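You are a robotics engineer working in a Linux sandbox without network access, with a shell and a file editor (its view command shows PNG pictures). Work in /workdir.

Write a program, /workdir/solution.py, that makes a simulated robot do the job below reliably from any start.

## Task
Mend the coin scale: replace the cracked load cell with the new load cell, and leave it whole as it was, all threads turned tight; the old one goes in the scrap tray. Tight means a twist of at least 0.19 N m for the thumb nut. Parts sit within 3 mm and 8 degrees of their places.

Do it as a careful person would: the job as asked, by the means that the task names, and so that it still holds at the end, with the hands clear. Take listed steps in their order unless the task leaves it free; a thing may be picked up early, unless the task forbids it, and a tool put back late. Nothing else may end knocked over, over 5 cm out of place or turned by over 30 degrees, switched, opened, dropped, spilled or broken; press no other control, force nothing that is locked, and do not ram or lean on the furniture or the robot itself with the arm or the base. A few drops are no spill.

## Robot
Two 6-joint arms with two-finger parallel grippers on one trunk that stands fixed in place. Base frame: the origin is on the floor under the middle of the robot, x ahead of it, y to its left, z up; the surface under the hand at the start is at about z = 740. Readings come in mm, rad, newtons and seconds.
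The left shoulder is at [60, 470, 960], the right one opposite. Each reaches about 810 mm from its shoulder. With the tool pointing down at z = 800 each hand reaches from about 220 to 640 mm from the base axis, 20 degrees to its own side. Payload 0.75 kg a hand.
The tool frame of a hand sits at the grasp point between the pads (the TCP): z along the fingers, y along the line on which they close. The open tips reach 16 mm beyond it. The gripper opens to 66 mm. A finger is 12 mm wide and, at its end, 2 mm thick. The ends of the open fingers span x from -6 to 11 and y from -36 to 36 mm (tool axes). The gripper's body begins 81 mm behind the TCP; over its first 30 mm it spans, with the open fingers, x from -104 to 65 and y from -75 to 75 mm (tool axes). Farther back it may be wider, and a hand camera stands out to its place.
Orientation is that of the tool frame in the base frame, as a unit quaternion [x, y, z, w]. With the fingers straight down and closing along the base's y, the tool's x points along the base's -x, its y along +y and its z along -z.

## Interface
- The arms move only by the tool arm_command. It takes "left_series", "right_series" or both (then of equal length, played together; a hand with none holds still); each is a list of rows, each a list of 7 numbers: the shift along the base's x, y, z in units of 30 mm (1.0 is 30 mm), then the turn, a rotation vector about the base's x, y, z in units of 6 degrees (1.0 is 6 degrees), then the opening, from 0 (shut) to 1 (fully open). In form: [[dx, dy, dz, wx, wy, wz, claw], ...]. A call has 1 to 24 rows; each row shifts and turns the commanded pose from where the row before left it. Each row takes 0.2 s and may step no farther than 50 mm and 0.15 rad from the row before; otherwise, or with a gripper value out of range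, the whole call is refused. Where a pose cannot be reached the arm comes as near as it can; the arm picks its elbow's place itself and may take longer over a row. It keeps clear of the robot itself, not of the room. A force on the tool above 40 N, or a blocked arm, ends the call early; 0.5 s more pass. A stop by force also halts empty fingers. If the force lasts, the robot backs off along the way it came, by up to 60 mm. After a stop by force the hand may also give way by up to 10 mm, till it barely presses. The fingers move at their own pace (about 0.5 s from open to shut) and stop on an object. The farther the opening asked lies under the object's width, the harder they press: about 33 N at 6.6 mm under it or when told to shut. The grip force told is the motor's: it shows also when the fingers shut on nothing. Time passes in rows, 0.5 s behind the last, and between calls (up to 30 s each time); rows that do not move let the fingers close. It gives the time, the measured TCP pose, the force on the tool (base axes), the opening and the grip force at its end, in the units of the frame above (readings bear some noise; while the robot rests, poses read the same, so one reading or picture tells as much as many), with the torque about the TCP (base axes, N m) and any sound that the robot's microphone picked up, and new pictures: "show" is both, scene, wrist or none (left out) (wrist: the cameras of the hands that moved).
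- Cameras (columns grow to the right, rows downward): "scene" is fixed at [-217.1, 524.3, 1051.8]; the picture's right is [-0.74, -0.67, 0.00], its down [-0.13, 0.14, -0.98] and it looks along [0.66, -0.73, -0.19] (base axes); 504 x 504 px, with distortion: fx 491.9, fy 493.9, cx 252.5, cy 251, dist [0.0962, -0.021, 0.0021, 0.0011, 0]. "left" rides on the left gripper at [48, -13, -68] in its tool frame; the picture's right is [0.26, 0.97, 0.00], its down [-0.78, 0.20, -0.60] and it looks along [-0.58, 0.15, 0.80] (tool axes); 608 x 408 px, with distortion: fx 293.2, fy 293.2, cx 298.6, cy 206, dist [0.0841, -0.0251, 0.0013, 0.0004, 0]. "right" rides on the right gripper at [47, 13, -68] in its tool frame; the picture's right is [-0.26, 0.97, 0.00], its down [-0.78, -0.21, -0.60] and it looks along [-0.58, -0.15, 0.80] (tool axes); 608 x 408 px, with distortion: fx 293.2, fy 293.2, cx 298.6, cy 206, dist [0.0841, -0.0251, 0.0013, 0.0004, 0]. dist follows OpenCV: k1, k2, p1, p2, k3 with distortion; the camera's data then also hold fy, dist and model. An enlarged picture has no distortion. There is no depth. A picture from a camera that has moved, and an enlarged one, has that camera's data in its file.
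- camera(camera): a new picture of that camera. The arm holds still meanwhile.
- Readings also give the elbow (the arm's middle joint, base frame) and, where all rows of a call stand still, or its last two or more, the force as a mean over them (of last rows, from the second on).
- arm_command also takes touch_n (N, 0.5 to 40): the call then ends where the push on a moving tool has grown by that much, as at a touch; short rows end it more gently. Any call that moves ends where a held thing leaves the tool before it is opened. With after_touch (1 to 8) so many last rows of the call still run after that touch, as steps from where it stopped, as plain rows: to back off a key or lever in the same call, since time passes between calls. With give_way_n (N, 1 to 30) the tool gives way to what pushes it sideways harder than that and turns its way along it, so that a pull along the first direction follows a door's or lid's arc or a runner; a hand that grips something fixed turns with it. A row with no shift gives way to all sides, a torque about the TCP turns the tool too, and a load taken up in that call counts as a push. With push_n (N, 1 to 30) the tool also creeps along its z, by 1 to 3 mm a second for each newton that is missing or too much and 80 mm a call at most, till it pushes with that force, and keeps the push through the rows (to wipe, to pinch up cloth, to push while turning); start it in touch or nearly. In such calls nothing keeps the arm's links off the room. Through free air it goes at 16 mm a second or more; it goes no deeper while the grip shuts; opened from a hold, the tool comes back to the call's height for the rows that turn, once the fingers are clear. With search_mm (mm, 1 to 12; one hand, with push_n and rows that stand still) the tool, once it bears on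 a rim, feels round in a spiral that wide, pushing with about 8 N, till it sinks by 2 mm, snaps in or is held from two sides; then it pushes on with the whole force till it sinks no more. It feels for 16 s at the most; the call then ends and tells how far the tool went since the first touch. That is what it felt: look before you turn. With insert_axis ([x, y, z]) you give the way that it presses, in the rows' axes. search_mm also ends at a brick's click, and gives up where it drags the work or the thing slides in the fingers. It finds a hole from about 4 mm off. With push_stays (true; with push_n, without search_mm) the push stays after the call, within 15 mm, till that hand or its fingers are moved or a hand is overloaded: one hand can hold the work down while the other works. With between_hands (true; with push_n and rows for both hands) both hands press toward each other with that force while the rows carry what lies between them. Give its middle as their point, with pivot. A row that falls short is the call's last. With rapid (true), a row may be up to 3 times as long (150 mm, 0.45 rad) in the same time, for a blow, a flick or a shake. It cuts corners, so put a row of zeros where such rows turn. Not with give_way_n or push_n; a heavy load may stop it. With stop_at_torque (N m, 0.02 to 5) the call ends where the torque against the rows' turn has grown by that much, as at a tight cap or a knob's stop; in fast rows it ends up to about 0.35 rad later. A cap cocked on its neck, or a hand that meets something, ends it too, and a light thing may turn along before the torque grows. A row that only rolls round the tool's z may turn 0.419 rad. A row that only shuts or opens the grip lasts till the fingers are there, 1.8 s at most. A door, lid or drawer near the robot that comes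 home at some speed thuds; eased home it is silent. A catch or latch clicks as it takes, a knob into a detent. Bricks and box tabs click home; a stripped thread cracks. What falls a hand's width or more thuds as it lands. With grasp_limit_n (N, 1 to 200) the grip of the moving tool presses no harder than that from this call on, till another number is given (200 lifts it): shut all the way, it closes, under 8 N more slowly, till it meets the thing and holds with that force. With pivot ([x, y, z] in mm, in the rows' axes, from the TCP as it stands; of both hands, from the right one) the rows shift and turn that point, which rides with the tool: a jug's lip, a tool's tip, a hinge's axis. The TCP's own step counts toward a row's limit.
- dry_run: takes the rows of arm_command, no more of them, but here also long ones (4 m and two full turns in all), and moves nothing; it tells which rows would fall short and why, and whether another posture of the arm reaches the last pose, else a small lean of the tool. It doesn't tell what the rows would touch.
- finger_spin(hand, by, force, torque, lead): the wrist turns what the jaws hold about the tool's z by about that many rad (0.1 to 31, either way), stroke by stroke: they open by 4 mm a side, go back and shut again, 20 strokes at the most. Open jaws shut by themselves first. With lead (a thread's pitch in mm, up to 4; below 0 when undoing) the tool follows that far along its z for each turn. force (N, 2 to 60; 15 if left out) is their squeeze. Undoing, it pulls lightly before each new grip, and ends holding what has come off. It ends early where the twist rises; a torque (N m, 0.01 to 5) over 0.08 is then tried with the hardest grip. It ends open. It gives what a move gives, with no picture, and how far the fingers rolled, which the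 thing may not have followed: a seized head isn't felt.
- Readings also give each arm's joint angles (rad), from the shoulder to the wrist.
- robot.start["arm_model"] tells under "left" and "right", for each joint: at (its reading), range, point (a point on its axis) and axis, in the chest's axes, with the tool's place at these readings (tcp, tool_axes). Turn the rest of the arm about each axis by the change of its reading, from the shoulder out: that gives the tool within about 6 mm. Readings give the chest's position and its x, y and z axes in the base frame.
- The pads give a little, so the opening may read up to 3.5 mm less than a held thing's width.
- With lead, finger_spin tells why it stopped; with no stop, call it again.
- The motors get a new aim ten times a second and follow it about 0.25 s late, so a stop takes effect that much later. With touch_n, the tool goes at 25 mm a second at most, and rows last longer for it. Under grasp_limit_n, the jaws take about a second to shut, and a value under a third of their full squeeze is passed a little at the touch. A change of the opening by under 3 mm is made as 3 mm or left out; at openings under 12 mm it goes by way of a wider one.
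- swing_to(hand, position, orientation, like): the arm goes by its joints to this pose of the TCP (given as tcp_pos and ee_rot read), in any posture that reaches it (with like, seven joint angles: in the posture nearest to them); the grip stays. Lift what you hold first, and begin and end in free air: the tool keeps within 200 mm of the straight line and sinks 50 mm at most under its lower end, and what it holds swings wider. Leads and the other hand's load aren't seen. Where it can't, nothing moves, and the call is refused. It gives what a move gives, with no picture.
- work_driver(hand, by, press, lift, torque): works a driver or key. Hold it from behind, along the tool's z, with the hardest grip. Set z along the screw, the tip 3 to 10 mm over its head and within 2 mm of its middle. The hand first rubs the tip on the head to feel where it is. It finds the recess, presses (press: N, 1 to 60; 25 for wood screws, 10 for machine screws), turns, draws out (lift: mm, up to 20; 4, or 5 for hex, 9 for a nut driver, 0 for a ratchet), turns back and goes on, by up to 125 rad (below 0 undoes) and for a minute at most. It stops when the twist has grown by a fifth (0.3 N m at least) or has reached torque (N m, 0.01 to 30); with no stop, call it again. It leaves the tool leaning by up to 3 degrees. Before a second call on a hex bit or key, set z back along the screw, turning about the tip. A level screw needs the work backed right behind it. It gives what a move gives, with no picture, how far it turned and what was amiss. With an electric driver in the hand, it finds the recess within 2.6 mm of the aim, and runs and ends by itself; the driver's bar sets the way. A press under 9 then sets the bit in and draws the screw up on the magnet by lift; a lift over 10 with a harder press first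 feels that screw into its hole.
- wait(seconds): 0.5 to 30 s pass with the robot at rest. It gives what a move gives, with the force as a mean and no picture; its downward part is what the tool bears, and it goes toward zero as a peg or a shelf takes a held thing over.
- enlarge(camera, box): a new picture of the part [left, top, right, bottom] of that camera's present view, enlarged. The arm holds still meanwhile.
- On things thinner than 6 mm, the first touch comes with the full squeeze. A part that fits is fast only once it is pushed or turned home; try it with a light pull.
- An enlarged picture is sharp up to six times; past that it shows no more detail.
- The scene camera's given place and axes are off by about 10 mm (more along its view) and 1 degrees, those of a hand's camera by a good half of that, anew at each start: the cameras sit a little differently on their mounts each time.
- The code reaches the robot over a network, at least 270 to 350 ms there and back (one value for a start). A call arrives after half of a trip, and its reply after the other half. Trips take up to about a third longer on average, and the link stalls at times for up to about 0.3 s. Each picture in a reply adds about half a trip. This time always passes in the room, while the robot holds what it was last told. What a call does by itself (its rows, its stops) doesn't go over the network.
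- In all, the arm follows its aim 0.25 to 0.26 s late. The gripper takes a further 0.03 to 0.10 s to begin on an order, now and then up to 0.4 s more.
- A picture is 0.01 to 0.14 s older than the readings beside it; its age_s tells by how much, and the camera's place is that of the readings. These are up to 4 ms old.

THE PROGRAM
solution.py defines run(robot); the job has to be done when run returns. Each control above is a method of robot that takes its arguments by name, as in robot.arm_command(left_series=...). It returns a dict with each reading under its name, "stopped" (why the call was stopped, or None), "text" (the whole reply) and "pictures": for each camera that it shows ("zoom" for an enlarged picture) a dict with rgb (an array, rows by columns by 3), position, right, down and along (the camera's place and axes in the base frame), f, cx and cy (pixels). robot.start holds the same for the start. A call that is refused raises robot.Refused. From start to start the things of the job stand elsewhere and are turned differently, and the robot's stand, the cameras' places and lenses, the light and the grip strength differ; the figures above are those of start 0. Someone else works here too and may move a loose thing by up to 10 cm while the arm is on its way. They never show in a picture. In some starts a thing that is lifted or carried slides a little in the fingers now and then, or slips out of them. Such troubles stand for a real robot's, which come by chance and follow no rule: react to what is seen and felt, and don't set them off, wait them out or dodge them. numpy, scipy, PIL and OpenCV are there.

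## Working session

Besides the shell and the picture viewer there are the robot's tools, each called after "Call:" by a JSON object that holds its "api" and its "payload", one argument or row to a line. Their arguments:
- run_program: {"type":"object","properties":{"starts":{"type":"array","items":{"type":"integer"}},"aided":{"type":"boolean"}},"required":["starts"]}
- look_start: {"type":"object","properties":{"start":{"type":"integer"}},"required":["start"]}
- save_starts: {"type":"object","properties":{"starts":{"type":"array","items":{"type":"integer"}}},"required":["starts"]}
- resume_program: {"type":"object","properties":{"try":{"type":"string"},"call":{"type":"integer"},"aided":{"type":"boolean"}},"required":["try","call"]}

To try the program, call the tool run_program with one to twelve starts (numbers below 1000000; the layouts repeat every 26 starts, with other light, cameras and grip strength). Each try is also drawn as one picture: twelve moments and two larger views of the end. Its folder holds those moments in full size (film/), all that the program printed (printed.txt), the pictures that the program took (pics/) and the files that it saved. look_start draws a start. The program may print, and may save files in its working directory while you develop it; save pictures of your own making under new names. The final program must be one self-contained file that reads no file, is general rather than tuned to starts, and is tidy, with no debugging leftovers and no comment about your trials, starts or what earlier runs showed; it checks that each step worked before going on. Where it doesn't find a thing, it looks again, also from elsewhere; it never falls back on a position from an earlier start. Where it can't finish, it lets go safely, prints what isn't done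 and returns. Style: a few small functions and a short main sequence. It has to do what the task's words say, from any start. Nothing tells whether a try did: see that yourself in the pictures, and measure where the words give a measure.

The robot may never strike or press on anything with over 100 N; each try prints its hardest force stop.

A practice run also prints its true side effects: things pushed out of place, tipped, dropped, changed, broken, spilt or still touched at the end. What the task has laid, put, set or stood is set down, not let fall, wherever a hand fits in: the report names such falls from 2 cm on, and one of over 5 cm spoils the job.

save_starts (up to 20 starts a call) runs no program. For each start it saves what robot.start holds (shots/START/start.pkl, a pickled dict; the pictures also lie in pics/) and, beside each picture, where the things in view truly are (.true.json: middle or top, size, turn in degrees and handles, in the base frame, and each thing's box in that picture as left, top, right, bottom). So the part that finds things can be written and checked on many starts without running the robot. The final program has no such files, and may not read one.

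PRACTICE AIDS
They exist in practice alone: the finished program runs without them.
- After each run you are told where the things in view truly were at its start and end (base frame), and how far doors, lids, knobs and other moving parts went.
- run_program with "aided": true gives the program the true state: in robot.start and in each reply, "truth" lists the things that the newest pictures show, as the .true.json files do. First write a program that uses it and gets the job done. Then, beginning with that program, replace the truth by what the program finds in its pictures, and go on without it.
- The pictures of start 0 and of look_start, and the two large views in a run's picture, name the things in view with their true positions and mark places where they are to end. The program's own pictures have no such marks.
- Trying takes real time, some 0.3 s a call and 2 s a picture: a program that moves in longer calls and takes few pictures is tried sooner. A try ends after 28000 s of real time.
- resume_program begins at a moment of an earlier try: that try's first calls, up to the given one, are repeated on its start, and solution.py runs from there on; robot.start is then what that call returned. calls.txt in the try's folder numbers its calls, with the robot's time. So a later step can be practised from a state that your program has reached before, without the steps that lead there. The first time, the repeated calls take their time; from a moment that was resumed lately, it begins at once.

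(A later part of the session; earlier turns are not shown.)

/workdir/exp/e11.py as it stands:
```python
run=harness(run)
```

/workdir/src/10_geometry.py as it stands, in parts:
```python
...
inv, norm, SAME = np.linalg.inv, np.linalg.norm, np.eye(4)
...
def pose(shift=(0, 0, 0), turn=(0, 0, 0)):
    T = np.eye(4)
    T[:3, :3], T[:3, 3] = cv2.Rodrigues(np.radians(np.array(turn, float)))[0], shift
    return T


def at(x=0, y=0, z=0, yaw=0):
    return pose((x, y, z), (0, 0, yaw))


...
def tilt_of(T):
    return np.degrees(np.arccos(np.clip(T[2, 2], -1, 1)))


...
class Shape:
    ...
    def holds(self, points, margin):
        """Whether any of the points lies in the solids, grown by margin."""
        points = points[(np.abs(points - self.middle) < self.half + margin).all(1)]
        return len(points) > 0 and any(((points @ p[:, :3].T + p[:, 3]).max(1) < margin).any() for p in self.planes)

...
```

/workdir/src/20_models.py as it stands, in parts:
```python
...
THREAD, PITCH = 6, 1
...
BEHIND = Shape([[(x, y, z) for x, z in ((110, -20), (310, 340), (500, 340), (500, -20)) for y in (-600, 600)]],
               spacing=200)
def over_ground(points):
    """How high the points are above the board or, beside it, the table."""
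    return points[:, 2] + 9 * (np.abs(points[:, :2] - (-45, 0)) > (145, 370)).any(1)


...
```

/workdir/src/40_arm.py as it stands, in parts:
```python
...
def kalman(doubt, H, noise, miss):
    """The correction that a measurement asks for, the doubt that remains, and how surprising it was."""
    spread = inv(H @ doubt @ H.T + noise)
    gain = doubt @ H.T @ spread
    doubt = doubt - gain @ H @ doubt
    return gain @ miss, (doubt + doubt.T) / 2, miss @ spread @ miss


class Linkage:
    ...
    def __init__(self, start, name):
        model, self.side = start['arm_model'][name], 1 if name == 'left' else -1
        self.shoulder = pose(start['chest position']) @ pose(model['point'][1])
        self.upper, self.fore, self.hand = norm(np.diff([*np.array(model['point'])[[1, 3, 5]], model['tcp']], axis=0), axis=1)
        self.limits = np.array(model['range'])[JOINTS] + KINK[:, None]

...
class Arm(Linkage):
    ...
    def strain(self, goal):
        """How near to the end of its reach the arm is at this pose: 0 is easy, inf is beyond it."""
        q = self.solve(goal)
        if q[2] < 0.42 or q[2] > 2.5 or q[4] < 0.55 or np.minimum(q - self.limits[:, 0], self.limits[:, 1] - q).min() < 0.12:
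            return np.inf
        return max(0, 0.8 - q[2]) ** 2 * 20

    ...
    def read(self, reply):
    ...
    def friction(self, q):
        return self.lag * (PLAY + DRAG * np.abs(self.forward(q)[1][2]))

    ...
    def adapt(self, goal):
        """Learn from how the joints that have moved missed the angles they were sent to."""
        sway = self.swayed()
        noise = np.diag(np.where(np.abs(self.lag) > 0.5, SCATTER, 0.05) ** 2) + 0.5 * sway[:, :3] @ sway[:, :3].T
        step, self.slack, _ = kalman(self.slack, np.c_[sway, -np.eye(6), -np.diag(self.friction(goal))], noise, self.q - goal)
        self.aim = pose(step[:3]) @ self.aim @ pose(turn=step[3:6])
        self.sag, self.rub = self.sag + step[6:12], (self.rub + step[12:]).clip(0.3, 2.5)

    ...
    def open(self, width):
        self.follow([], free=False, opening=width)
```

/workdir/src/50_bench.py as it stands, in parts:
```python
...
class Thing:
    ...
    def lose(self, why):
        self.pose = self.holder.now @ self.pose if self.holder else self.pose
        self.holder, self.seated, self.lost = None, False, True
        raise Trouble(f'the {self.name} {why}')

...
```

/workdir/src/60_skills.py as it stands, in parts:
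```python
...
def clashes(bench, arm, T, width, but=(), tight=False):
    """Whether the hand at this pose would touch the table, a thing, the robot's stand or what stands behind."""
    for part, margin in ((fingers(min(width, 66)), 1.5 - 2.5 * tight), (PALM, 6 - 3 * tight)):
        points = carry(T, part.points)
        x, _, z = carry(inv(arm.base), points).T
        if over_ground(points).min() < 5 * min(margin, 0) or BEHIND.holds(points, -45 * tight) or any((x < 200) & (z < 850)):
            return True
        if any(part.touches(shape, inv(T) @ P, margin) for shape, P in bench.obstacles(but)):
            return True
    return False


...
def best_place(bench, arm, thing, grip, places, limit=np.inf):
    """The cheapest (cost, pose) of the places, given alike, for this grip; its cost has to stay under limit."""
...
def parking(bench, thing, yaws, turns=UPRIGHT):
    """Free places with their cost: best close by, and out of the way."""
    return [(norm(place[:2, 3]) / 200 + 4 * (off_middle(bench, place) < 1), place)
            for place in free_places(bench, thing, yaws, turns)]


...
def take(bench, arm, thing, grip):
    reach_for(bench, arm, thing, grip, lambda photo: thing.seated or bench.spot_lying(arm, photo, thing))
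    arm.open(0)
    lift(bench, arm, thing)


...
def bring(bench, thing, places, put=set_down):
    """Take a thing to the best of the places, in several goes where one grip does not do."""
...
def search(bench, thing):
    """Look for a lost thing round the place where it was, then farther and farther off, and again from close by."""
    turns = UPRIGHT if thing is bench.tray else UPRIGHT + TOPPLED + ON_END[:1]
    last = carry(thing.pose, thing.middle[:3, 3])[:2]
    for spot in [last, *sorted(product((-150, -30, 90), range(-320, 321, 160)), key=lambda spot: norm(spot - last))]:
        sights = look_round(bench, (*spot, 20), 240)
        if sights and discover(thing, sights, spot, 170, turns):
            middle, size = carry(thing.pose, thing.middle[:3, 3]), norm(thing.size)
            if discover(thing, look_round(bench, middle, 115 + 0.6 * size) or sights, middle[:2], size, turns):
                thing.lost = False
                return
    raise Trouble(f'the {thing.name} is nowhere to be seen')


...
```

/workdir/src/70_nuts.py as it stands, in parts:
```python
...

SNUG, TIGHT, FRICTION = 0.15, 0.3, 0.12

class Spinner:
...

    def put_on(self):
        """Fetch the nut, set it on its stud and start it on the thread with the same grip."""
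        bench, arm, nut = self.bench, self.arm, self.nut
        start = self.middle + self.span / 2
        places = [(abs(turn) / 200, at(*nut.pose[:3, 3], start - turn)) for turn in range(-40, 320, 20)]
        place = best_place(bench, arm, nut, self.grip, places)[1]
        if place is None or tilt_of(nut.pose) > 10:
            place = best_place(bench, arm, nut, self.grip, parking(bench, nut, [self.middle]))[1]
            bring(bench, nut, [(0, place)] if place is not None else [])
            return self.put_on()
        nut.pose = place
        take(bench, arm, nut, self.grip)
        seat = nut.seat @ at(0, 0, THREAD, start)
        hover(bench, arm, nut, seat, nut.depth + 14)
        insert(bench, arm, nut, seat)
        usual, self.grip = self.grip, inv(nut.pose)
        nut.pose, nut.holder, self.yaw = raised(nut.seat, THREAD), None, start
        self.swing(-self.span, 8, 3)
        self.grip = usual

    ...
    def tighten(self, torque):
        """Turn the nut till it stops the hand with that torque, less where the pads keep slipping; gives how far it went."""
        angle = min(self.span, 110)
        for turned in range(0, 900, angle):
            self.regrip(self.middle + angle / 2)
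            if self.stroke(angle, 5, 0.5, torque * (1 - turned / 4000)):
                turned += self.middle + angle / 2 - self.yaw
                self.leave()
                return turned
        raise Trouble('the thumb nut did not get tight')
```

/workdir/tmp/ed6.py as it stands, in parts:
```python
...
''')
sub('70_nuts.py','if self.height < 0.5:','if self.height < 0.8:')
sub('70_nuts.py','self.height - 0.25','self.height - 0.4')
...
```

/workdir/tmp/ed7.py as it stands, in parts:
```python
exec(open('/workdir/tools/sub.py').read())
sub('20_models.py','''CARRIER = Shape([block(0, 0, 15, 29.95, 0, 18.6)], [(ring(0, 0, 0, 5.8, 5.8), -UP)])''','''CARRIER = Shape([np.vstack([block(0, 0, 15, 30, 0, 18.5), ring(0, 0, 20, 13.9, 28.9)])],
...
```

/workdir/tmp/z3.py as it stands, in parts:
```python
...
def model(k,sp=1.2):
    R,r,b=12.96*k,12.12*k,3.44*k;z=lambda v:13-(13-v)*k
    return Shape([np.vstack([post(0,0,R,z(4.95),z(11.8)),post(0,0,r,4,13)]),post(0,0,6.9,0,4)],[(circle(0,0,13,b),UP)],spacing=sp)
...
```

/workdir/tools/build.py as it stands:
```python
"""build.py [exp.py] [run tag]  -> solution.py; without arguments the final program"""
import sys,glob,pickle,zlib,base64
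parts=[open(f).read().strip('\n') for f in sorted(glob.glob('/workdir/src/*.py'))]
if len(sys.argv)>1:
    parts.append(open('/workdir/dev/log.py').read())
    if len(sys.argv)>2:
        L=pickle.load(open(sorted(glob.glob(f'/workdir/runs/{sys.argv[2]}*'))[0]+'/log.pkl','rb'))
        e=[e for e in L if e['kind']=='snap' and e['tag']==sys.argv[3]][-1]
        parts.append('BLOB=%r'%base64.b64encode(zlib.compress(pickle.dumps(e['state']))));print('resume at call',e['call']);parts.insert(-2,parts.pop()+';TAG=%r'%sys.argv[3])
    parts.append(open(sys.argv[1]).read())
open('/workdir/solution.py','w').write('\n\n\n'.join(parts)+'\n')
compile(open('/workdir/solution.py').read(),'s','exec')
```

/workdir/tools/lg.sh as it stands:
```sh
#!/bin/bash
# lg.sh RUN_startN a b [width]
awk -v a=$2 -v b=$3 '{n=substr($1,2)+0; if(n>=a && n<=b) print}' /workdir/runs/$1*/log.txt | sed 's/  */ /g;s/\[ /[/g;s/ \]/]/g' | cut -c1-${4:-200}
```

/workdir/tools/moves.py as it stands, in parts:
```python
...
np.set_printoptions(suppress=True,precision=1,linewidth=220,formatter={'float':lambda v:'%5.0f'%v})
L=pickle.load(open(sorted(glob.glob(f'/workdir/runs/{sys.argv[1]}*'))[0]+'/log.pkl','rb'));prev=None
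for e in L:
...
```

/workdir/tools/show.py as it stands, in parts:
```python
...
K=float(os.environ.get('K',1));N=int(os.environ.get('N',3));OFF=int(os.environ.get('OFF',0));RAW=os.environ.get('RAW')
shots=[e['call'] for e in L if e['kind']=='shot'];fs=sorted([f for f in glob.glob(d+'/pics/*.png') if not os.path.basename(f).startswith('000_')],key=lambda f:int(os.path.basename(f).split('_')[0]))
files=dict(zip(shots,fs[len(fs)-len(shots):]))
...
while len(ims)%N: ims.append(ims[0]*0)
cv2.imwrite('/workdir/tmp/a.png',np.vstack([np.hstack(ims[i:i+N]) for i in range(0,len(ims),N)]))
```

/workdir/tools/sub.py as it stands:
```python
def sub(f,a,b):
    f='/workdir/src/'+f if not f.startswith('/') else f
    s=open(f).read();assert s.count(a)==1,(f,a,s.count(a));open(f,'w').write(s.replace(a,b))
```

View /workdir/runs/029_start83/film.png

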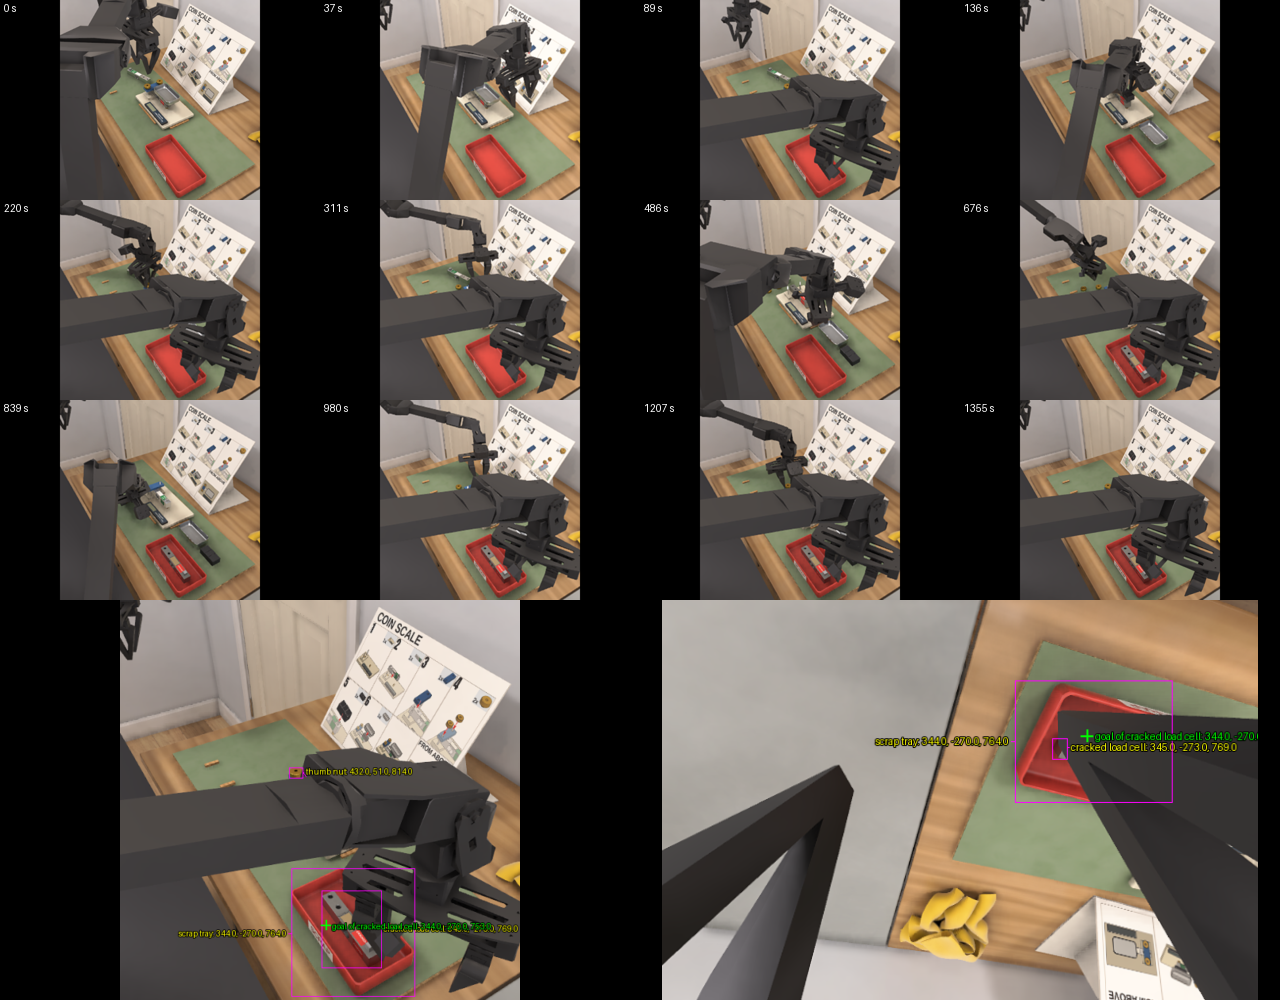

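```bash
cd /workdir && cat > tools/last.py <<'E'
"""last.py runprefix : the last picture that the program took in each try"""
import sys,glob,os,cv2,numpy as np
ims=[]
for d in sorted(glob.glob(f'/workdir/runs/{sys.argv[1]}*'),key=lambda d:int(d.split('start')[-1])):
    f=sorted(glob.glob(d+'/pics/*.png'),key=lambda f:int(os.path.basename(f).split('_')[0]))[-1]
    im=cv2.resize(cv2.imread(f),(500,336),interpolation=cv2.INTER_AREA);t=d.split('_')[-1]
    cv2.putText(im,t,(5,20),0,0.6,(0,0,0),4);cv2.putText(im,t,(5,20),0,0.6,(0,255,255),1);ims.append(im)
while len(ims)%3: ims.append(ims[0]*0)
cv2.imwrite('/workdir/tmp/a.png',np.vstack([np.hstack(ims[i:i+3]) for i in range(0,len(ims),3)]))
E
python3 tools/last.py 029; for s in 76 77 78 79 80 81 82 83 84 85 86 88; do echo -n "$s "; grep "spot coin scoop" runs/029_start$s/log.txt | tail -1 | sed 's/.*share/share/;s/  */ /g' | cut -c1-140; done
```

```text
76 share 0.73 n 218 moved [ 0.2 0.54 1.05 0.11 0.45 -0.12] at [ 0.17 -24.43 62.95 0.11 0.45 -0.35]
77 share 0.79 n 216 moved [ 0.06 0.59 1.31 0.16 0.55 -0.01] at [ 0.32 -24.38 63.21 0.16 0.55 -0.16]
78 share 0.79 n 212 moved [ 0.47 0.94 0.13 1.01 0.82 -0.26] at [ 0.45 -23.82 62.03 1. 0.83 -0.66]
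79 share 0.79 n 218 moved [ 0.89 -0.2 0.66 0.17 -0.36 0.16] at [ 1.91 -25.16 62.56 0.17 -0.36 0.19]
80 share 0.82 n 214 moved [ 0.66 0.15 1.17 -0.18 1.21 -0.52] at [ 0.69 -24.9 63.07 -0.19 1.21 -0.83]
81 share 0.78 n 162 moved [ 0.42 -0.51 1.31 -0.29 -0.01 0.01] at [ -0.42 -25.58 63.21 -0.29 -0.01 -0.88]
82 share 0.80 n 214 moved [0.9 0.62 0.35 0.21 1.17 0.12] at [ 1.32 -24.32 62.25 0.21 1.17 0.42]
83 share 0.75 n 210 moved [-0.12 -0.65 0.58 0.35 0.48 0.84] at [ -1.47 -25.56 62.48 0.35 0.48 0.48]
84 share 0.77 n 206 moved [ 0.7 0.92 1.04 -0.12 1.31 0.71] at [ 1.21 -24.11 62.94 -0.11 1.31 0.83]
85 share 0.76 n 212 moved [ 1.22 0.55 0.54 0.35 0.86 -0.07] at [ 1.93 -24.35 62.44 0.35 0.87 0.56]
86 share 0.79 n 212 moved [0.9 0.34 0.65 0.79 0.48 0.31] at [ -0.14 -24.47 62.56 0.79 0.48 0.77]
88 share 0.77 n 214 moved [ 1.16 0.56 0.66 0.6 0.65 -0.18] at [ 0.64 -24.29 62.56 0.59 0.65 -0.11]
```

View /workdir/tmp/a.png

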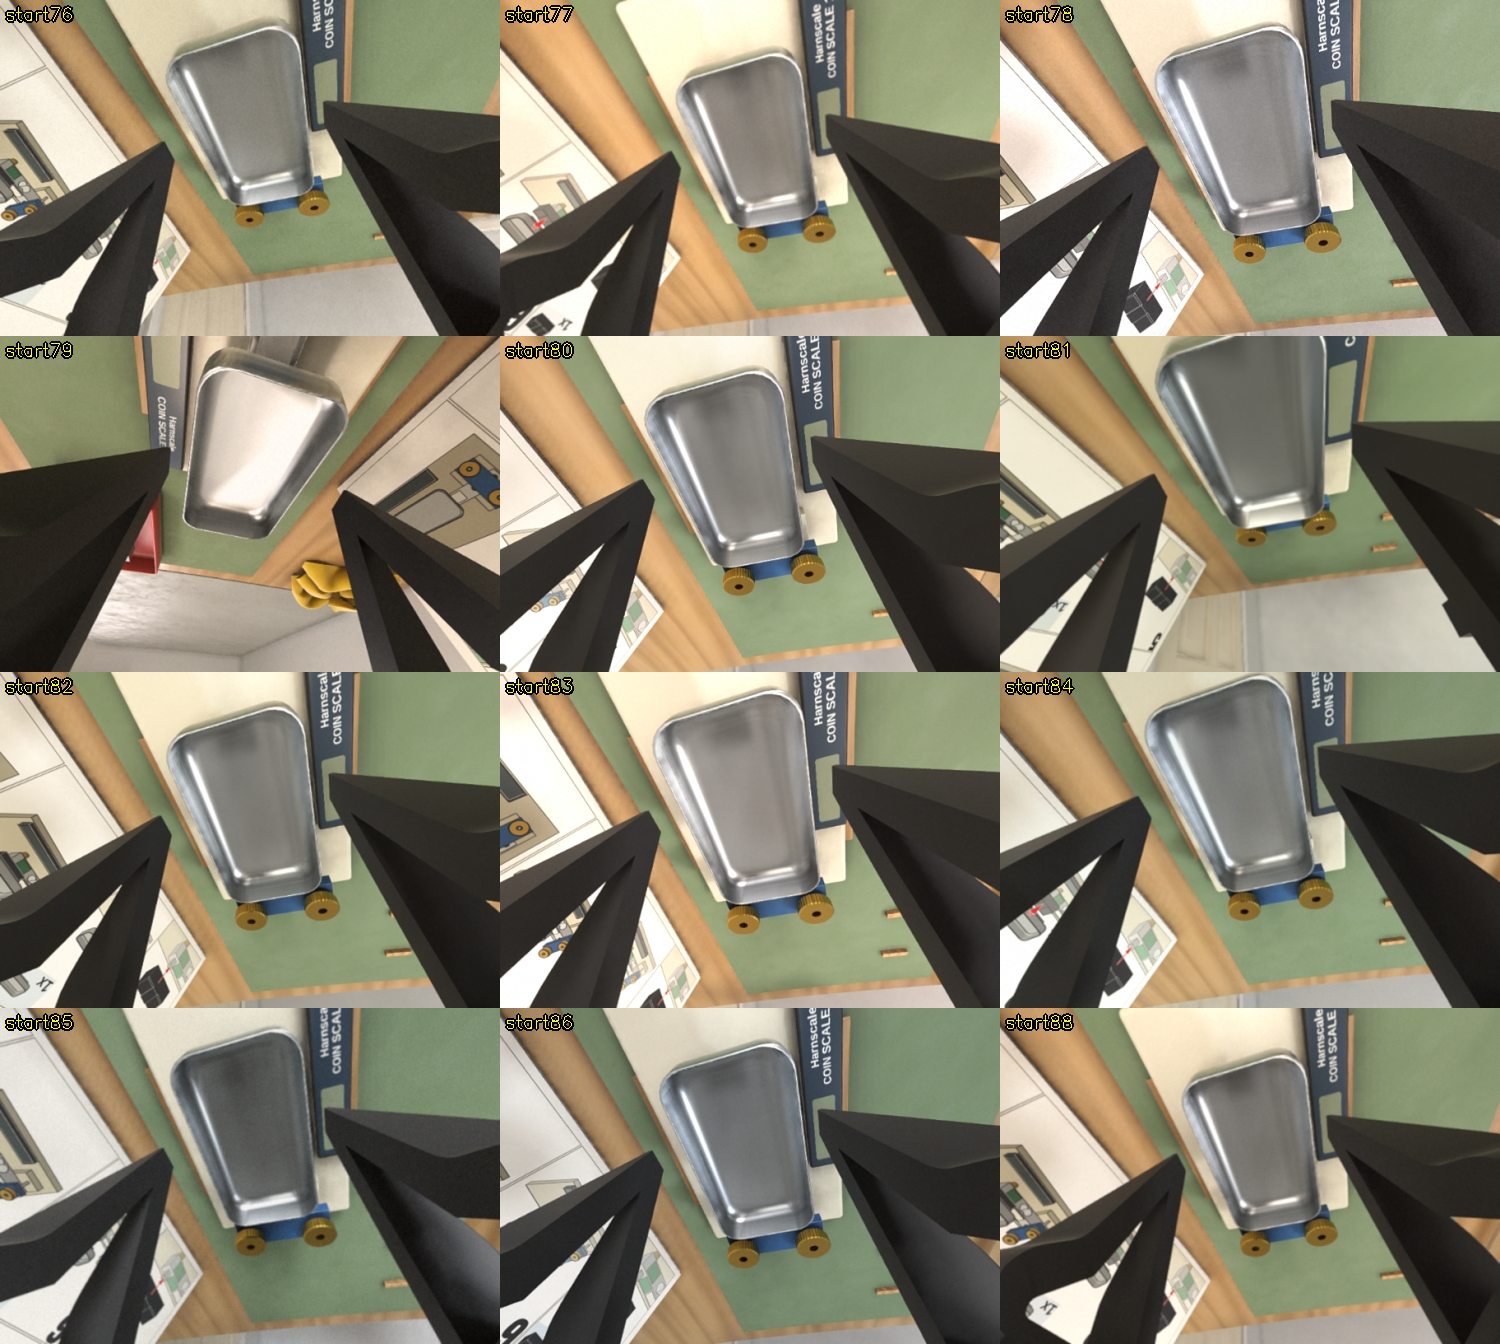

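```bash
cd /workdir && for d in runs/029_*; do echo -n "$(basename $d | cut -c10-): "; grep -h -B1 "SWING -[0-9]* step 5 " $d/log.txt | grep " move " | sed 's/.* M \[\(.*\)\] w \([0-9.]*\) {.stop_at_torque.: \([0-9.]*\)} *\(stopped in row \([0-9]*\)\)\?.*/\1 \3 \2 \5/' | awk '{printf "[%.2f %s w%s r%s] ", $4,$3,$5,$6}'; echo; done; grep -n "DONE 10\|DONE 11" runs/029_start77/log.txt
```

```text
76: [0.15 -0.22 w24.1 r3] [0.30 0.21 w24.1 r] [0.29 -0.27 w24.1 r23] [0.30 -0.29 w24.1 r3] 
77: [0.15 -0.09 w24.8 r21] [0.30 0.15 w24.7 r] [0.29 0.2 w24.1 r] [0.28 0.04 w21.9 r] [0.28 -0.07 w0.0 r14] [0.27 -0.17 w24.1 r6] [0.30 -0.25 w23.3 r6] 
78: [0.15 -0.34 w24.1 r3] [0.30 0.16 w24.1 r] [0.29 0.03 w0.0 r23] [0.28 -0.27 w24.2 r3] [0.30 -0.21 w24.2 r3] 
79: [0.15 0.14 w24.6 r] [0.15 -0.21 w24.1 r19] [0.30 0.18 w24.1 r] [0.29 0.31 w24.4 r] [0.28 -0.29 w24.1 r11] [0.30 0.01 w21.0 r10] [0.30 -0.26 w24.1 r4] 
80: [0.15 -0.2 w24.8 r21] [0.30 -0.24 w24.4 r17] [0.30 -0.14 w24.4 r3] 
81: [0.15 -0.14 w24.3 r17] [0.30 -0.3 w24.3 r20] [0.30 -0.27 w24.3 r5] 
82: [0.15 0.15 w24.8 r] [0.15 -0.15 w24.1 r6] [0.30 0.15 w24.8 r] [0.29 0.27 w24.4 r] [0.28 -0.23 w24.4 r4] [0.30 -0.2 w24.8 r3] 
83: [0.15 0.09 w24.9 r] [0.15 0.12 w24.1 r] [0.14 0.15 w24.4 r] [0.14 -0.18 w24.9 r3] [0.30 0.18 w24.1 r] [0.29 -0.23 w24.4 r21] [0.30 -0.28 w24.1 r7] 
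84: [0.15 -0.18 w24.8 r4] [0.30 0.19 w24.8 r] [0.29 -0.13 w24.4 r14] [0.30 -0.11 w24.4 r3] 
85: [0.15 -0.17 w24.8 r19] [0.30 0.17 w24.1 r] [0.29 0.34 w24.8 r] [0.28 -0.3 w24.1 r3] [0.30 -0.2 w24.1 r3] 
86: [0.15 0.1 w24.6 r] [0.15 -0.23 w24.0 r10] [0.30 0.23 w24.6 r] [0.29 -0.16 w24.3 r13] [0.30 -0.21 w24.3 r4] 
88: [0.15 0.17 w24.2 r] [0.15 -0.17 w24.4 r3] [0.30 0.23 w24.2 r] [0.29 -0.27 w24.2 r12] [0.30 -0.29 w24.2 r3] 
747:[419 921s] DONE 10 screw_on thumb nut
840:[464 1024s] DONE 11 tighten thumb nut
```

```bash
cd /workdir && tools/lg.sh 029_start77 429 464 250 | grep -v "scale left\|spot thumb\|arm_command" | sed 's/; the commanded.*//' | cut -c1-235
```

```text
[429 943s] HEIGHT 0.76 True yaw 268.6472064720306
[429 943s] TIGHT -28.0 0.15 turned 96 height 0.76
[430 947s] move left 14 to [24.73 71.88 105.66] err [0.48 -0.31 1.7 -0.04 -0.14 0.21] bend 0.63 F [-3.4 4.1 0.] M [0.03 0.08 -0.04] w 40.8 
[431 947s] HEIGHT 1.93 True yaw None
[432 950s] move left 2 to [25.1 71.55 97.08] err [-0.08 -1.1 0.68 -0.08 -0.03 0.39] bend 0.65 F [-6.6 6.3 0.7] M [0.01 -0.04 -0.03] w 40.8 
[433 950s] HEIGHT 1.34 True yaw None
[434 952s] move left 3 to [25.16 71.59 81.3] err [-0.13 0.93 0.82 -0.02 0.17 0.26] bend 0.68 F [-6.6 7.3 0.1] M [0.06 0.03 -0.04] w 40.8 
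[435 953s] open left 0 -> 24.7 32.6 F [4.6 -6. 0.6] M [-0.04 0.02 0.] at [25.46 71.42 81.36]
[436 960s] move left 23 to [28.59 75.42 81.02] err [1.09 0.25 0.95 -0.16 -0.13 -0.05] bend 0.63 F [-7.4 5.5 0.4] M [-0.07 -0.29 0.15] w 24.7 {'stop_at_torque': 0.3} 
[436 960s] SWING -110 step 5 down 0.5 -> yaw 259.9 off [1.18 0.81 0.69 -0.28 -0.33 0.]
[437 964s] move left 10 to [25.14 71.5 81.97] err [-0.37 0.12 -0.25 -0.06 0.05 -0.16] bend 0.66 F [-6.5 7.4 1.2] M [-0.03 0.01 -0.05] w 37.7 {'opening': np.int64(38)} 
[437 964s] SWING 110 step 12 down 0.0 -> yaw 369.8 off [-0.37 0.11 0.44 -0.06 0.05 -0.]
[438 964s] HEIGHT 0.55 True yaw 369.8429055332626
[439 966s] open left 0 -> 24.8 33.2 F [5.6 -6. 2.3] M [0.25 0.15 0.02] at [25.89 71.51 82.22]
[440 973s] move left 23 to [28.16 74.98 81.73] err [2.14 2.39 0.57 -0.06 -0.16 0.56] bend 0.64 F [-6.4 5.3 0.] M [0.04 0.12 0.2] w 24.1 {'stop_at_torque': 0.29175} 
[440 973s] SWING -110 step 5 down 0.5 -> yaw 260.7 off [1.83 2.5 1.82 -0.04 -0.37 -0.]
[441 976s] move left 10 to [25.14 71.5 82.3] err [-0.78 0.37 -0.45 0.12 -0.07 -0.12] bend 0.67 F [-5.3 7. 0.] M [-0.09 0.04 -0.03] w 38.1 {'opening': np.int64(38)} 
[441 976s] SWING 109 step 12 down 0.0 -> yaw 369.9 off [-0.78 0.36 1.37 0.12 -0.07 0.]
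[442 976s] HEIGHT 0.29 True yaw 369.8802690640509
[443 978s] open left 0 -> 24.5 32.7 F [3.8 -4.1 -0.5] M [0.19 0.03 0.07] at [24.57 71.69 82.18]
[444 988s] move left 23 to [28.34 74.9 81.64] err [3.21 8.01 0.94 0.62 0.01 0.34] bend 0.65 F [-11.5 11.7 3.6] M [0.09 -0.08 0.04] w 21.9 {'stop_at_torque': 0.2835} 
[444 988s] SWING -110 step 5 down 0.5 -> yaw 260.4 off [3.07 8.05 2.36 0.65 -0.22 -0.]
[445 991s] move left 10 to [25.14 71.5 82.22] err [0.15 1.34 -0.42 -0.01 0.22 0.25] bend 0.67 F [-6.5 6. -0.1] M [-0.02 0.03 -0.05] w 37.7 {'opening': np.int64(38)} 
[445 991s] SWING 110 step 12 down 0.0 -> yaw 370.2 off [0.14 1.35 1.58 -0.01 0.22 0.]
[446 991s] HEIGHT 0.10 True yaw 370.2490296935463
[447 994s] open left 0 -> 24.7 33.0 F [7.3 -7. 2.4] M [0.13 0.1 0.08] at [24.85 70.9 82.11]
[448 999s] move left 23 to [28.46 75.43 81.38] err [-5.08 9.58 -1.16 1.81 0.76 51.4] bend 0.88 F [-0.4 0.4 2.9] M [-0.1 -0.04 -0.07] w 0.0 {'stop_at_torque': 0.27525} stopped in row 14 (left hand): the held thing left the tool
[448 999s] SWING -110 step 5 down 0.5 -> yaw 311.5 off [-2.7 10.83 0.19 1.35 1.46 0.]
[449 1002s] move left 5 to [25.14 71.52 80.21] err [-0.05 0.14 -1.98 0.05 0.15 0.45] bend 0.66 F [-6.6 7.2 0.2] M [-0.07 -0.01 -0.01] w 38.1 {'opening': np.int64(38)} 
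[449 1002s] SWING 59 step 12 down 0.0 -> yaw 370.5 off [-0.06 0.19 -1.8 0.06 0.15 0.]
[450 1002s] HEIGHT 0.01 True yaw 370.45166612913744
[451 1004s] move left 1 to [25.06 71.69 78.14] err [-0.1 -0.79 0.85 0.05 0.01 -0.07] bend 0.66 F [1.4 -1.3 0.9] M [0. 0. 0.05] w 38.1 
[452 1005s] open left 0 -> 24.8 32.9 F [1.6 -1. 1.4] M [-0.06 0.02 0.03] at [25.24 71.66 78.93]
[453 1008s] move left 23 to [29.43 73.61 78.49] err [-3.55 -1.43 0.61 -0.11 -0.36 87.4] bend 0.77 F [-3.6 4.2 -0.2] M [-0.06 0.02 -0.17] w 24.1 {'stop_at_torque': 0.267} stopped in row 6 (left hand): the torque grew by the amount asked
[453 1008s] SWING -110 step 5 down 0.5 -> yaw 347.4 off [0.71 -0.46 -0.86 0.19 -0.22 -0.]
[454 1010s] move left 3 to [25.93 72. 100.16] err [0.45 0.1 -1.87 0.18 0.24 0.48] bend 0.74 F [-0.5 -0.2 -3.] M [-0.04 -0.06 0.04] w 38.2 {'opening': np.int64(38)} 
[455 1010s] HEIGHT 1.22 True yaw 347.3642861219574
[455 1010s] TIGHT 28.0 0.3 turned 463 height 1.22
[456 1013s] move left 7 to [-27.22 71.46 105.15] err [1.55 0.33 -0.56 0.01 -0.04 0.29] bend 0.69 F [-6.3 5.9 -0.3] M [-0.01 -0.05 -0.05] w 38.2 
[457 1013s] HEIGHT 1.15 True yaw None
[458 1015s] move left 2 to [-27.84 71.93 94.83] err [-0.59 -0.2 0.31 0.06 0.2 -0.24] bend 0.69 F [-5.1 5.5 0.4] M [0.09 0.02 0.01] w 38.2 
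[459 1015s] HEIGHT 0.87 True yaw None
[460 1018s] move left 3 to [-27.81 71.9 79.35] err [-0.72 -0.06 0.28 0.03 0.19 0.3] bend 0.71 F [-5.8 5.6 0.5] M [0.03 0.03 -0.01] w 38.2 
[461 1019s] open left 0 -> 24.5 32.0 F [-1.4 1.6 1.6] M [-0.1 0.08 0.04] at [-28.46 71.71 79.6]
[462 1022s] move left 23 to [-27.28 71.65 79.02] err [-5.43 1.39 0.36 1.72 0.41 91.04] bend 0.71 F [-2.6 2.5 1.] M [-0.1 0.01 -0.25] w 23.3 {'stop_at_torque': 0.3} stopped in row 6 (left hand): the torque grew by the amount asked
[462 1022s] SWING -110 step 5 down 0.5 -> yaw 345.9 off [-4.72 1.04 0.02 0.92 1.16 -0.]
[463 1024s] move left 3 to [-32.68 72.79 99.6] err [1.36 0.01 -2.06 0.06 -0.29 0.82] bend 0.68 F [0.8 -0.8 -2.5] M [-0.04 -0.04 -0.06] w 38.2 {'opening': np.int64(38)} 
[464 1024s] HEIGHT 0.66 True yaw 345.8533360715451
[464 1024s] TIGHT -28.0 0.3 turned 19 height 0.66
[464 1024s] === snapshot s11
[464 1024s] DONE 11 tighten thumb nut
[464 1024s] ROUTE scoop carrier right tilts 8 7 up [-0. 0. 1.] [0. 0. 1.] grip at [0. -1.67 22.] x [-0. 0.99 0.14] from [-3.94 -279.3 -0.94 0.46 0.68 0.06] to [0.57 -25. 50. 0. 0. -0.12] whole
```

```bash
cd /workdir && for s in 78 79; do grep -B4 -A2 "w \(0\.0\|21\.0\) {'stop_at" runs/029_start$s/log.txt | sed 's/  */ /g' | cut -c1-330; echo; done; grep SPINNER runs/029_start7[789]/log.txt | tail -12 | cut -c1-90
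```

```text
[416 866s] spot thumb nut True share 0.66 n 134 moved [ 1.49 0.49 -0.74 1.15 -0.46 0. ] at [29.54 72.62 58.49 1.15 -0.46 0. ]
[416 866s] HEIGHT -0.31 True yaw 369.88173707091823
[417 868s] open left 0 -> 24.5 33.6 F [-2.6 3.4 0.2] M [ 0.09 -0.01 -0.01] at [26.77 71.8 81.28]
[418 878s] arm_command {'stop_at_torque': 0.29175} -> left joints allow a turn about the tool's z of: [2.094, -4.014] | stopped in row 23 (left hand): the held thing left the tool; the commanded pose is now the measured one
[418 878s] move left 23 to [28.04 73.65 81.51] err [ 7.67 14.69 -1.09 1.12 0.1 1.11] bend 0.66 F [-2.5 2.4 -0.6] M [-0.02 -0.08 0.03] w 0.0 {'stop_at_torque': 0.29175} stopped in row 23 (left hand): the held thing left the tool; the commanded pose is now the measured one
[418 878s] SWING -110 step 5 down 0.5 -> yaw 261.1 off [ 7.45 14.7 1.28 1.27 -0.09 0. ]
[419 881s] move left 10 to [26.35 71.71 80.42] err [-0.73 -0.22 -0.71 -0.16 0.05 0.46] bend 0.66 F [-7.2 6.8 0.7] M [-0.07 -0.02 -0.05] w 38.0 {'opening': np.int64(38)} 

[383 812s] HEIGHT 0.55 True yaw None
[384 815s] move left 2 to [-27.95 71.98 79.06] err [-0.38 -0.43 0.04 0.07 0.16 -0.17] bend 0.99 F [-5.9 3.3 1.3] M [0.08 0.01 0.05] w 41.2 
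[385 816s] open left 0 -> 24.4 33.0 F [ 1.7 -0.2 0.5] M [-0.12 -0.08 0.09] at [-28.37 72.39 78.5 ]
[386 821s] arm_command {'stop_at_torque': 0.3} -> left joints allow a turn about the tool's z of: [3.142, -2.793] | stopped in row 10 (left hand): the torque grew by the amount asked; the commanded pose is now the measured one
[386 821s] move left 23 to [-27.68 71.95 78.07] err [-8.14 3.93 -0.18 2.38 1.26 65.96] bend 1.00 F [-1.1 0.7 3.2] M [-0.11 -0.04 0.01] w 21.0 {'stop_at_torque': 0.3} stopped in row 10 (left hand): the torque grew by the amount asked; the commanded pose is now the measured one
[386 821s] SWING -110 step 5 down 0.5 -> yaw 335.9 off [-7.82 3.88 -1.16 1.25 1.87 -0. ]
[387 823s] move left 3 to [-35.87 75.74 99.31] err [ 0.66 0.71 -0.72 0.07 -0.15 0.27] bend 0.98 F [ 0.9 -0.9 -3.3] M [-0.08 -0.02 -0.05] w 37.8 {'opening': np.int64(38)} 

runs/029_start78/log.txt:[66 138s] SPINNER left lean 0 span 320 middle 305
runs/029_start78/log.txt:[107 237s] SPINNER left lean 8 span 150 middle 315
runs/029_start78/log.txt:[253 543s] SPINNER left lean 8 span 150 middle 315
runs/029_start78/log.txt:[341 718s] SPINNER left lean 0 span 320 middle 305
runs/029_start78/log.txt:[398 835s] SPINNER left lean 0 span 320 middle 305
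runs/029_start78/log.txt:[398 835s] SPINNER left lean 8 span 150 middle 315
runs/029_start79/log.txt:[66 143s] SPINNER left lean 0 span 320 middle 325
runs/029_start79/log.txt:[107 241s] SPINNER left lean 0 span 320 middle 330
runs/029_start79/log.txt:[240 506s] SPINNER left lean 0 span 320 middle 330
runs/029_start79/log.txt:[293 615s] SPINNER left lean 0 span 320 middle 325
runs/029_start79/log.txt:[344 725s] SPINNER left lean 0 span 320 middle 325
runs/029_start79/log.txt:[344 725s] SPINNER left lean 0 span 320 middle 330
```

```bash
cd /workdir && python3 - <<'E'
exec(open('tools/sub.py').read())
sub('70_nuts.py',"SNUG, TIGHT, FRICTION = 0.15, 0.3, 0.12","# Torques (N m): for the first nut alone, for both, and what the joints' friction adds to a reading.\nSNUG, TIGHT, FRICTION = 0.15, 0.28, 0.12")
sub('70_nuts.py','''    def put_on(self):
        """Fetch the nut, set it on its stud and start it on the thread with the same grip."""
        bench, arm, nut = self.bench, self.arm, self.nut
        start = self.middle + self.span / 2
        places = [(abs(turn) / 200, at(*nut.pose[:3, 3], start - turn)) for turn in range(-40, 320, 20)]
        place = best_place(bench, arm, nut, self.grip, places)[1]
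        if place is None or tilt_of(nut.pose) > 10:
            place = best_place(bench, arm, nut, self.grip, parking(bench, nut, [self.middle]))[1]
            bring(bench, nut, [(0, place)] if place is not None else [])
            return self.put_on()
        nut.pose = place
        take(bench, arm, nut, self.grip)
        seat = nut.seat @ at(0, 0, THREAD, start)
''','''    def fetch(self, yaw):
        """Take the loose nut with the grip that turns it, near that yaw; where it lies badly, move it first."""
        bench, arm, nut = self.bench, self.arm, self.nut
        for _ in range(3):
            places = [(abs(turn) / 200, at(*nut.pose[:3, 3], yaw - turn)) for turn in range(-40, 320, 20)]
            place = best_place(bench, arm, nut, self.grip, places)[1]
            if place is not None and tilt_of(nut.pose) < 10:
                nut.pose = place
                return take(bench, arm, nut, self.grip)
            place = best_place(bench, arm, nut, self.grip, parking(bench, nut, [self.middle]))[1]
            bring(bench, nut, [(0, place)] if place is not None else [])
        nut.lose('does not lie where it can be taken')

    def put_on(self):
        """Set the nut on its stud, and start it on the thread with the same grip."""
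        bench, arm, nut, start = self.bench, self.arm, self.nut, self.middle + self.span / 2
        self.fetch(start)
        seat = nut.seat @ at(0, 0, THREAD, start)
''')
E
cat src/10_geometry.py; awk 'length>124 {print FILENAME": "FNR": "length}' src/*.py; cat tools/fake.py | grep -n "EV\|slip" | cut -c1-220
```

```text
import copy
from functools import lru_cache
from itertools import islice, product

import cv2
import numpy as np
from scipy.spatial import ConvexHull
from scipy.spatial.transform import Rotation

inv, norm, SAME = np.linalg.inv, np.linalg.norm, np.eye(4)


# ---------------------------------------------------------------- poses (4 x 4; mm, degrees)

def pose(shift=(0, 0, 0), turn=(0, 0, 0)):
    T = np.eye(4)
    T[:3, :3], T[:3, 3] = cv2.Rodrigues(np.radians(np.array(turn, float)))[0], shift
    return T


def at(x=0, y=0, z=0, yaw=0):
    return pose((x, y, z), (0, 0, yaw))


def turn_of(T):
    return Rotation.from_matrix(T[:3, :3]).as_rotvec(degrees=True)


def six(T):
    return np.r_[T[:3, 3], turn_of(T)]


def gap(A, B):
    """The shift and turn, in the outer axes, that take pose A to pose B."""
    return np.r_[B[:3, 3] - A[:3, 3], turn_of(B @ inv(A))]


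def nudged(T, step):
    """The pose T after a shift, and a turn about its own origin, both in the outer axes."""
    return pose(T[:3, 3] + step[:3], step[3:]) @ pose(-T[:3, 3]) @ T


def carry(T, points):
    return np.asarray(points, float) @ T[:3, :3].T + T[:3, 3]


def raised(T, height):
    return at(z=height) @ T


def yaw_of(T):
    return np.degrees(np.arctan2(T[1, 0] - T[0, 1], T[0, 0] + T[1, 1]))


def levelled(T):
    return at(*T[:3, 3], yaw_of(T))


def tilt_of(T):
    return np.degrees(np.arccos(np.clip(T[2, 2], -1, 1)))


# ---------------------------------------------------------------- shapes

def ring(x, y, z, half_x, half_y, radius=0, steps=6):
    """The outline of a level rectangle with round corners."""
    points = []
    for k, (sx, sy) in enumerate([(1, 1), (-1, 1), (-1, -1), (1, -1)]):
        for a in (k + np.linspace(0, 1, steps + 1 if radius else 1)) * np.pi / 2:
            points.append((x + sx * (half_x - radius) + radius * np.cos(a),
                           y + sy * (half_y - radius) + radius * np.sin(a), z))
    return np.array(points)


def circle(x, y, z, radius):
    return ring(x, y, z, radius, radius, radius, 8 if radius > 6 else 4)


def block(x, y, half_x, half_y, bottom, top, radius=0):
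    return np.vstack([ring(x, y, z, half_x, half_y, radius) for z in (bottom, top)])


def slab(x, y, half_x, half_y, bottom, top, radius):
    """A block with all its edges rounded."""
    rings = []
    for a in np.radians([0, 30, 60, 90]):
        out, rise = radius * np.cos(a) + 0.05, radius * (1 - np.sin(a))
        rings += [ring(x, y, z, half_x - radius + out, half_y - radius + out, out, 3)
                  for z in (bottom + rise, top - rise)]
    return np.vstack(rings)


def post(x, y, radius, bottom, top):
    return np.vstack([circle(x, y, z, radius) for z in (bottom, top)])


def pin(x, y, radius, bottom, top):
    """A post with a round tip."""
    return np.vstack([post(x, y, radius, bottom, top - radius), circle(x, y, top - 0.4 * radius, 0.8 * radius),
                      circle(x, y, top, 0.3 * radius)])


class Shape:
    """Convex solids and outlines drawn on them, as the edge points that a camera can see."""

    def __init__(self, solids, outlines=(), spacing=2.0, above=-np.inf):
        self.corners, self.planes, edges = [np.array(s, float) for s in solids], [], []
        for points in self.corners:
            hull = ConvexHull(points)
            self.planes.append(np.unique(hull.equations.round(5), axis=0))
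            for i, j in ((i, j) for i, near in enumerate(hull.neighbors) for j in near if i < j):
                n, m = hull.equations[[i, j], :3]
                if n @ m < 0.9995:
                    a, b = points[np.intersect1d(hull.simplices[i], hull.simplices[j])]
                    edges.append((a, b, n, m, n @ m < 0.8))
        for line, n in outlines:
            edges += [(a, b, n, n, True) for a, b in zip(line, np.roll(line, 1, 0)) if norm(a - b) > 1e-6]
        rows = []
        for a, b, n, m, sharp in edges:
            count = int(np.ceil(norm(b - a) / spacing))
            rows += [np.r_[a + (b - a) * (k + 0.5) / count, (b - a) / count, n, m, sharp] for k in range(count)]
        rows = np.array([row for row in rows if row[2] > above])
        self.points, self.steps, self.sharp = rows[:, :3], rows[:, 3:6], rows[:, 12] > 0
        self.normals, self.half = rows[:, 6:12].reshape(-1, 2, 3), np.ptp(np.vstack(solids), axis=0) / 2
        self.middle = np.vstack(solids).min(0) + self.half

    def hides(self, eye, points, margin=-0.25):
        """Which points lie behind the solids, grown by margin, as seen from eye."""
        hidden = np.zeros(len(points), bool)
        for planes in self.planes:
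            start = planes[:, :3] @ eye + planes[:, 3] - margin
            slope = (points - eye) @ planes[:, :3].T
            cut = -start / np.where(np.abs(slope) < 1e-9, 1e-9, slope)
            enter = np.where(slope < 0, cut, 0).max(1).clip(0)
            hidden |= enter < np.where(slope >= 0, cut, 1).min(1).clip(None, 1)
        return hidden

    def holds(self, points, margin):
        """Whether any of the points lies in the solids, grown by margin."""
        points = points[(np.abs(points - self.middle) < self.half + margin).all(1)]
        return len(points) > 0 and any(((points @ p[:, :3].T + p[:, 3]).max(1) < margin).any() for p in self.planes)

    def touches(self, other, T, margin):
        """Whether it comes that near to another shape, whose pose in its axes is T."""
        apart = np.abs(carry(T, other.middle) - self.middle) - self.half - np.abs(T[:3, :3]) @ other.half
        return apart.max() < margin and (
            self.holds(carry(T, other.points), margin) or other.holds(carry(inv(T), self.points), margin))

    def seen_from(self, eye):
        facing = np.einsum('ijk,ik->ij', self.normals, eye - self.points) > 0
        index = np.flatnonzero(np.where(self.sharp, facing.any(1), facing[:, 0] != facing[:, 1]))
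        return index[~self.hides(eye, self.points[index])]


def joined(placed):
    """One shape out of several (shape, pose)."""
    whole = copy.copy(placed[0][0])
    whole.planes = [planes @ inv(T) for shape, T in placed for planes in shape.planes]
    whole.points = np.vstack([carry(T, shape.points) for shape, T in placed])
    whole.steps = np.vstack([shape.steps @ T[:3, :3].T for shape, T in placed])
    whole.normals = np.vstack([shape.normals @ T[:3, :3].T for shape, T in placed])
    whole.sharp = np.concatenate([shape.sharp for shape, _ in placed])
    return whole
src/40_arm.py: 42: 126
src/40_arm.py: 100: 125
src/40_arm.py: 165: 126
src/60_skills.py: 11: 125
src/60_skills.py: 293: 125
src/70_nuts.py: 136: 125
2:EV=slipK (K-th lift), move ; REST=index into UPRIGHT+TOPPLED+ON_END"""
6:EV=os.environ.get('EV','');rng=np.random.default_rng(int(os.environ.get('SEED',0)));ALL=UPRIGHT+TOPPLED+ON_END
72:                        if f'slip{s.lifts},' in EV+',':
73:                            P=a.now@t.pose;t.holder=None;t.pose=s.somewhere(t,P[:2,3],ALL[int(os.environ.get('REST',0))]);a.w=0;stop='slipped';print('SLIP',t.name,t.pose[:2,3].round())
85:        if 'move' in EV and not hasattr(s,'moved') and s.lifts>=6 and any(norm(gap(a.now,s.b.new.pose)[:3])<150 for a in s.b.arms):
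```

```bash
cd /workdir && python3 - <<'E'
exec(open('tools/sub.py').read())
sub('10_geometry.py',"import copy\n",'''"""Replace the coin scale's cracked load cell.

Every pose comes from fitting the edges of a known shape to a hand camera's picture. The scale shows in nearly
every picture, so each arm keeps learning its own errors from it. The main sequence is in run, at the end."""
import copy
''')
sub('40_arm.py',"""        self.upper, self.fore, self.hand = norm(np.diff([*np.array(model['point'])[[1, 3, 5]], model['tcp']], axis=0), axis=1)
""","""        chain = [*np.array(model['point'])[[1, 3, 5]], model['tcp']]
        self.upper, self.fore, self.hand = norm(np.diff(chain, axis=0), axis=1)
""")
sub('40_arm.py',"""        if q[2] < 0.42 or q[2] > 2.5 or q[4] < 0.55 or np.minimum(q - self.limits[:, 0], self.limits[:, 1] - q).min() < 0.12:
""","""        room = np.minimum(q - self.limits[:, 0], self.limits[:, 1] - q).min()
        if not 0.42 < q[2] < 2.5 or q[4] < 0.55 or room < 0.12:
""")
sub('40_arm.py',"""        step, self.slack, _ = kalman(self.slack, np.c_[sway, -np.eye(6), -np.diag(self.friction(goal))], noise, self.q - goal)
""","""        H = np.c_[sway, -np.eye(6), -np.diag(self.friction(goal))]
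        step, self.slack, _ = kalman(self.slack, H, noise, self.q - goal)
""")
sub('60_skills.py',"""        if over_ground(points).min() < 5 * min(margin, 0) or BEHIND.holds(points, -45 * tight) or any((x < 200) & (z < 850)):
            return True
""","""        if over_ground(points).min() < 5 * min(margin, 0) or any((x < 200) & (z < 850)):
            return True
        if BEHIND.holds(points, -45 * tight):
            return True
""")
sub('60_skills.py',"""    for spot in [last, *sorted(product((-150, -30, 90), range(-320, 321, 160)), key=lambda spot: norm(spot - last))]:""","""    for spot in [last, *sorted(product((-150, -30, 90), range(-320, 321, 160)), key=lambda spot: norm(spot - last))]:""")
sub('70_nuts.py','''"""Turn the nut till it stops the hand with that torque, less where the pads keep slipping; gives how far it went."""''','''"""Turn the nut till it stops the hand; gives how far it went. Each stroke asks a little less, as pads may slip."""''')
E
awk 'length>124 {print FILENAME": "FNR": "$0}' src/*.py; python3 -m pyflakes --version 2>/dev/null; python3 tools/build.py exp/e11.py && (for k in 1 2 5 6; do EV=slip$k REST=$((k%4)) SEED=$k tools/fakes.sh 0 2 | cut -c1-160; done) 2>&1 | tail -40
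```

```text
src/60_skills.py: 295:     arm, poses = max(((arm, lookouts(bench, arm, point, distance)) for arm in bench.arms), key=lambda choice: len(choice[1]))
Trouble: the coin scoop is not in the fingers.
Trouble: the clamp plate does not sit right.
0 OK 1271s calls 596 cpu 20 max 8 [(-0.09), (-0.09)]
SLIP coin scoop [-134. -43.]
Trouble: the coin scoop is not in the fingers.
2 OK 1293s calls 614 cpu 21 max 6 [(-0.08), (-0.09)]
SLIP scoop carrier [-142. -18.]
Trouble: the scoop carrier is not in the fingers.
0 [('cell', ([-115., -251., 4.]), -1), ('cell', ([-1., 28., 28.]), 0), ('plate', ([-1., 74., 50.]), 89), ('nut', ([-28., 72., 59.]), -121), ('nut', ([28., 72., 
SLIP scoop carrier [ 8. -224.]
Trouble: the scoop carrier is not in the fingers.
FALL thumb nut 3.2344103349300752
Trouble: the thumb nut is not on its stud.
Trouble: the thumb nut lies where neither hand can move it.
Trouble: the thumb nut lies where neither hand can move it.
Trouble: the thumb nut lies where neither hand can move it.
Trouble: the thumb nut lies where neither hand can move it.
Trouble: the thumb nut lies where neither hand can move it.
Stopped: a step keeps failing. Not done: undo the other nut, take off the plate, scrap the cracked cell, fit the new cell, fit the plate, screw on one nut, scre
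2 [('cell', ([ 0., 27., 28.]), 0), ('cell', ([-14., 214., 0.]), 11), ('plate', ([ 0., 72., 50.]), 90), ('nut', ([ -7., -144., 0.]), 164), ('nut', ([20., 66., 0.
SLIP clamp plate [-134. 163.]
Trouble: the clamp plate is not in the fingers.
2 OK 1291s calls 610 cpu 35 max 17 [(-0.09), (-0.08)]
SLIP clamp plate [ 40. 199.]
Trouble: the clamp plate is not in the fingers.
0 OK 1068s calls 505 cpu 57 max 25 [(-0.09), (-0.09)]
SLIP cracked load cell [ 63. 257.]
Trouble: the cracked load cell is not in the fingers.
2 [('cell', ([-115., -250., 4.]), 0), ('cell', ([-0., 27., 28.]), 0), ('plate', ([-2., 70., 50.]), 90), ('nut', ([-28., 72., 59.]), -160), ('nut', ([28., 72., 5
SLIP cracked load cell [ 10. 306.]
Trouble: the cracked load cell is not in the fingers.
FALL scoop carrier 45.91905477373663
Trouble: the scoop carrier does not sit right.
Trouble: the scoop carrier lies where neither hand can move it.
Trouble: the scoop carrier lies where neither hand can move it.
Trouble: the scoop carrier lies where neither hand can move it.
Trouble: the scoop carrier lies where neither hand can move it.
Trouble: the scoop carrier lies where neither hand can move it.
Stopped: a step keeps failing. Not done: fit the carrier, fit the scoop
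0 [('cell', ([-117., -251., 4.]), 0), ('cell', ([-3., 30., 28.]), 0), ('plate', ([ 1., 70., 50.]), 90), ('nut', ([-28., 72., 59.]), -122), ('nut', ([28., 72., 5
```

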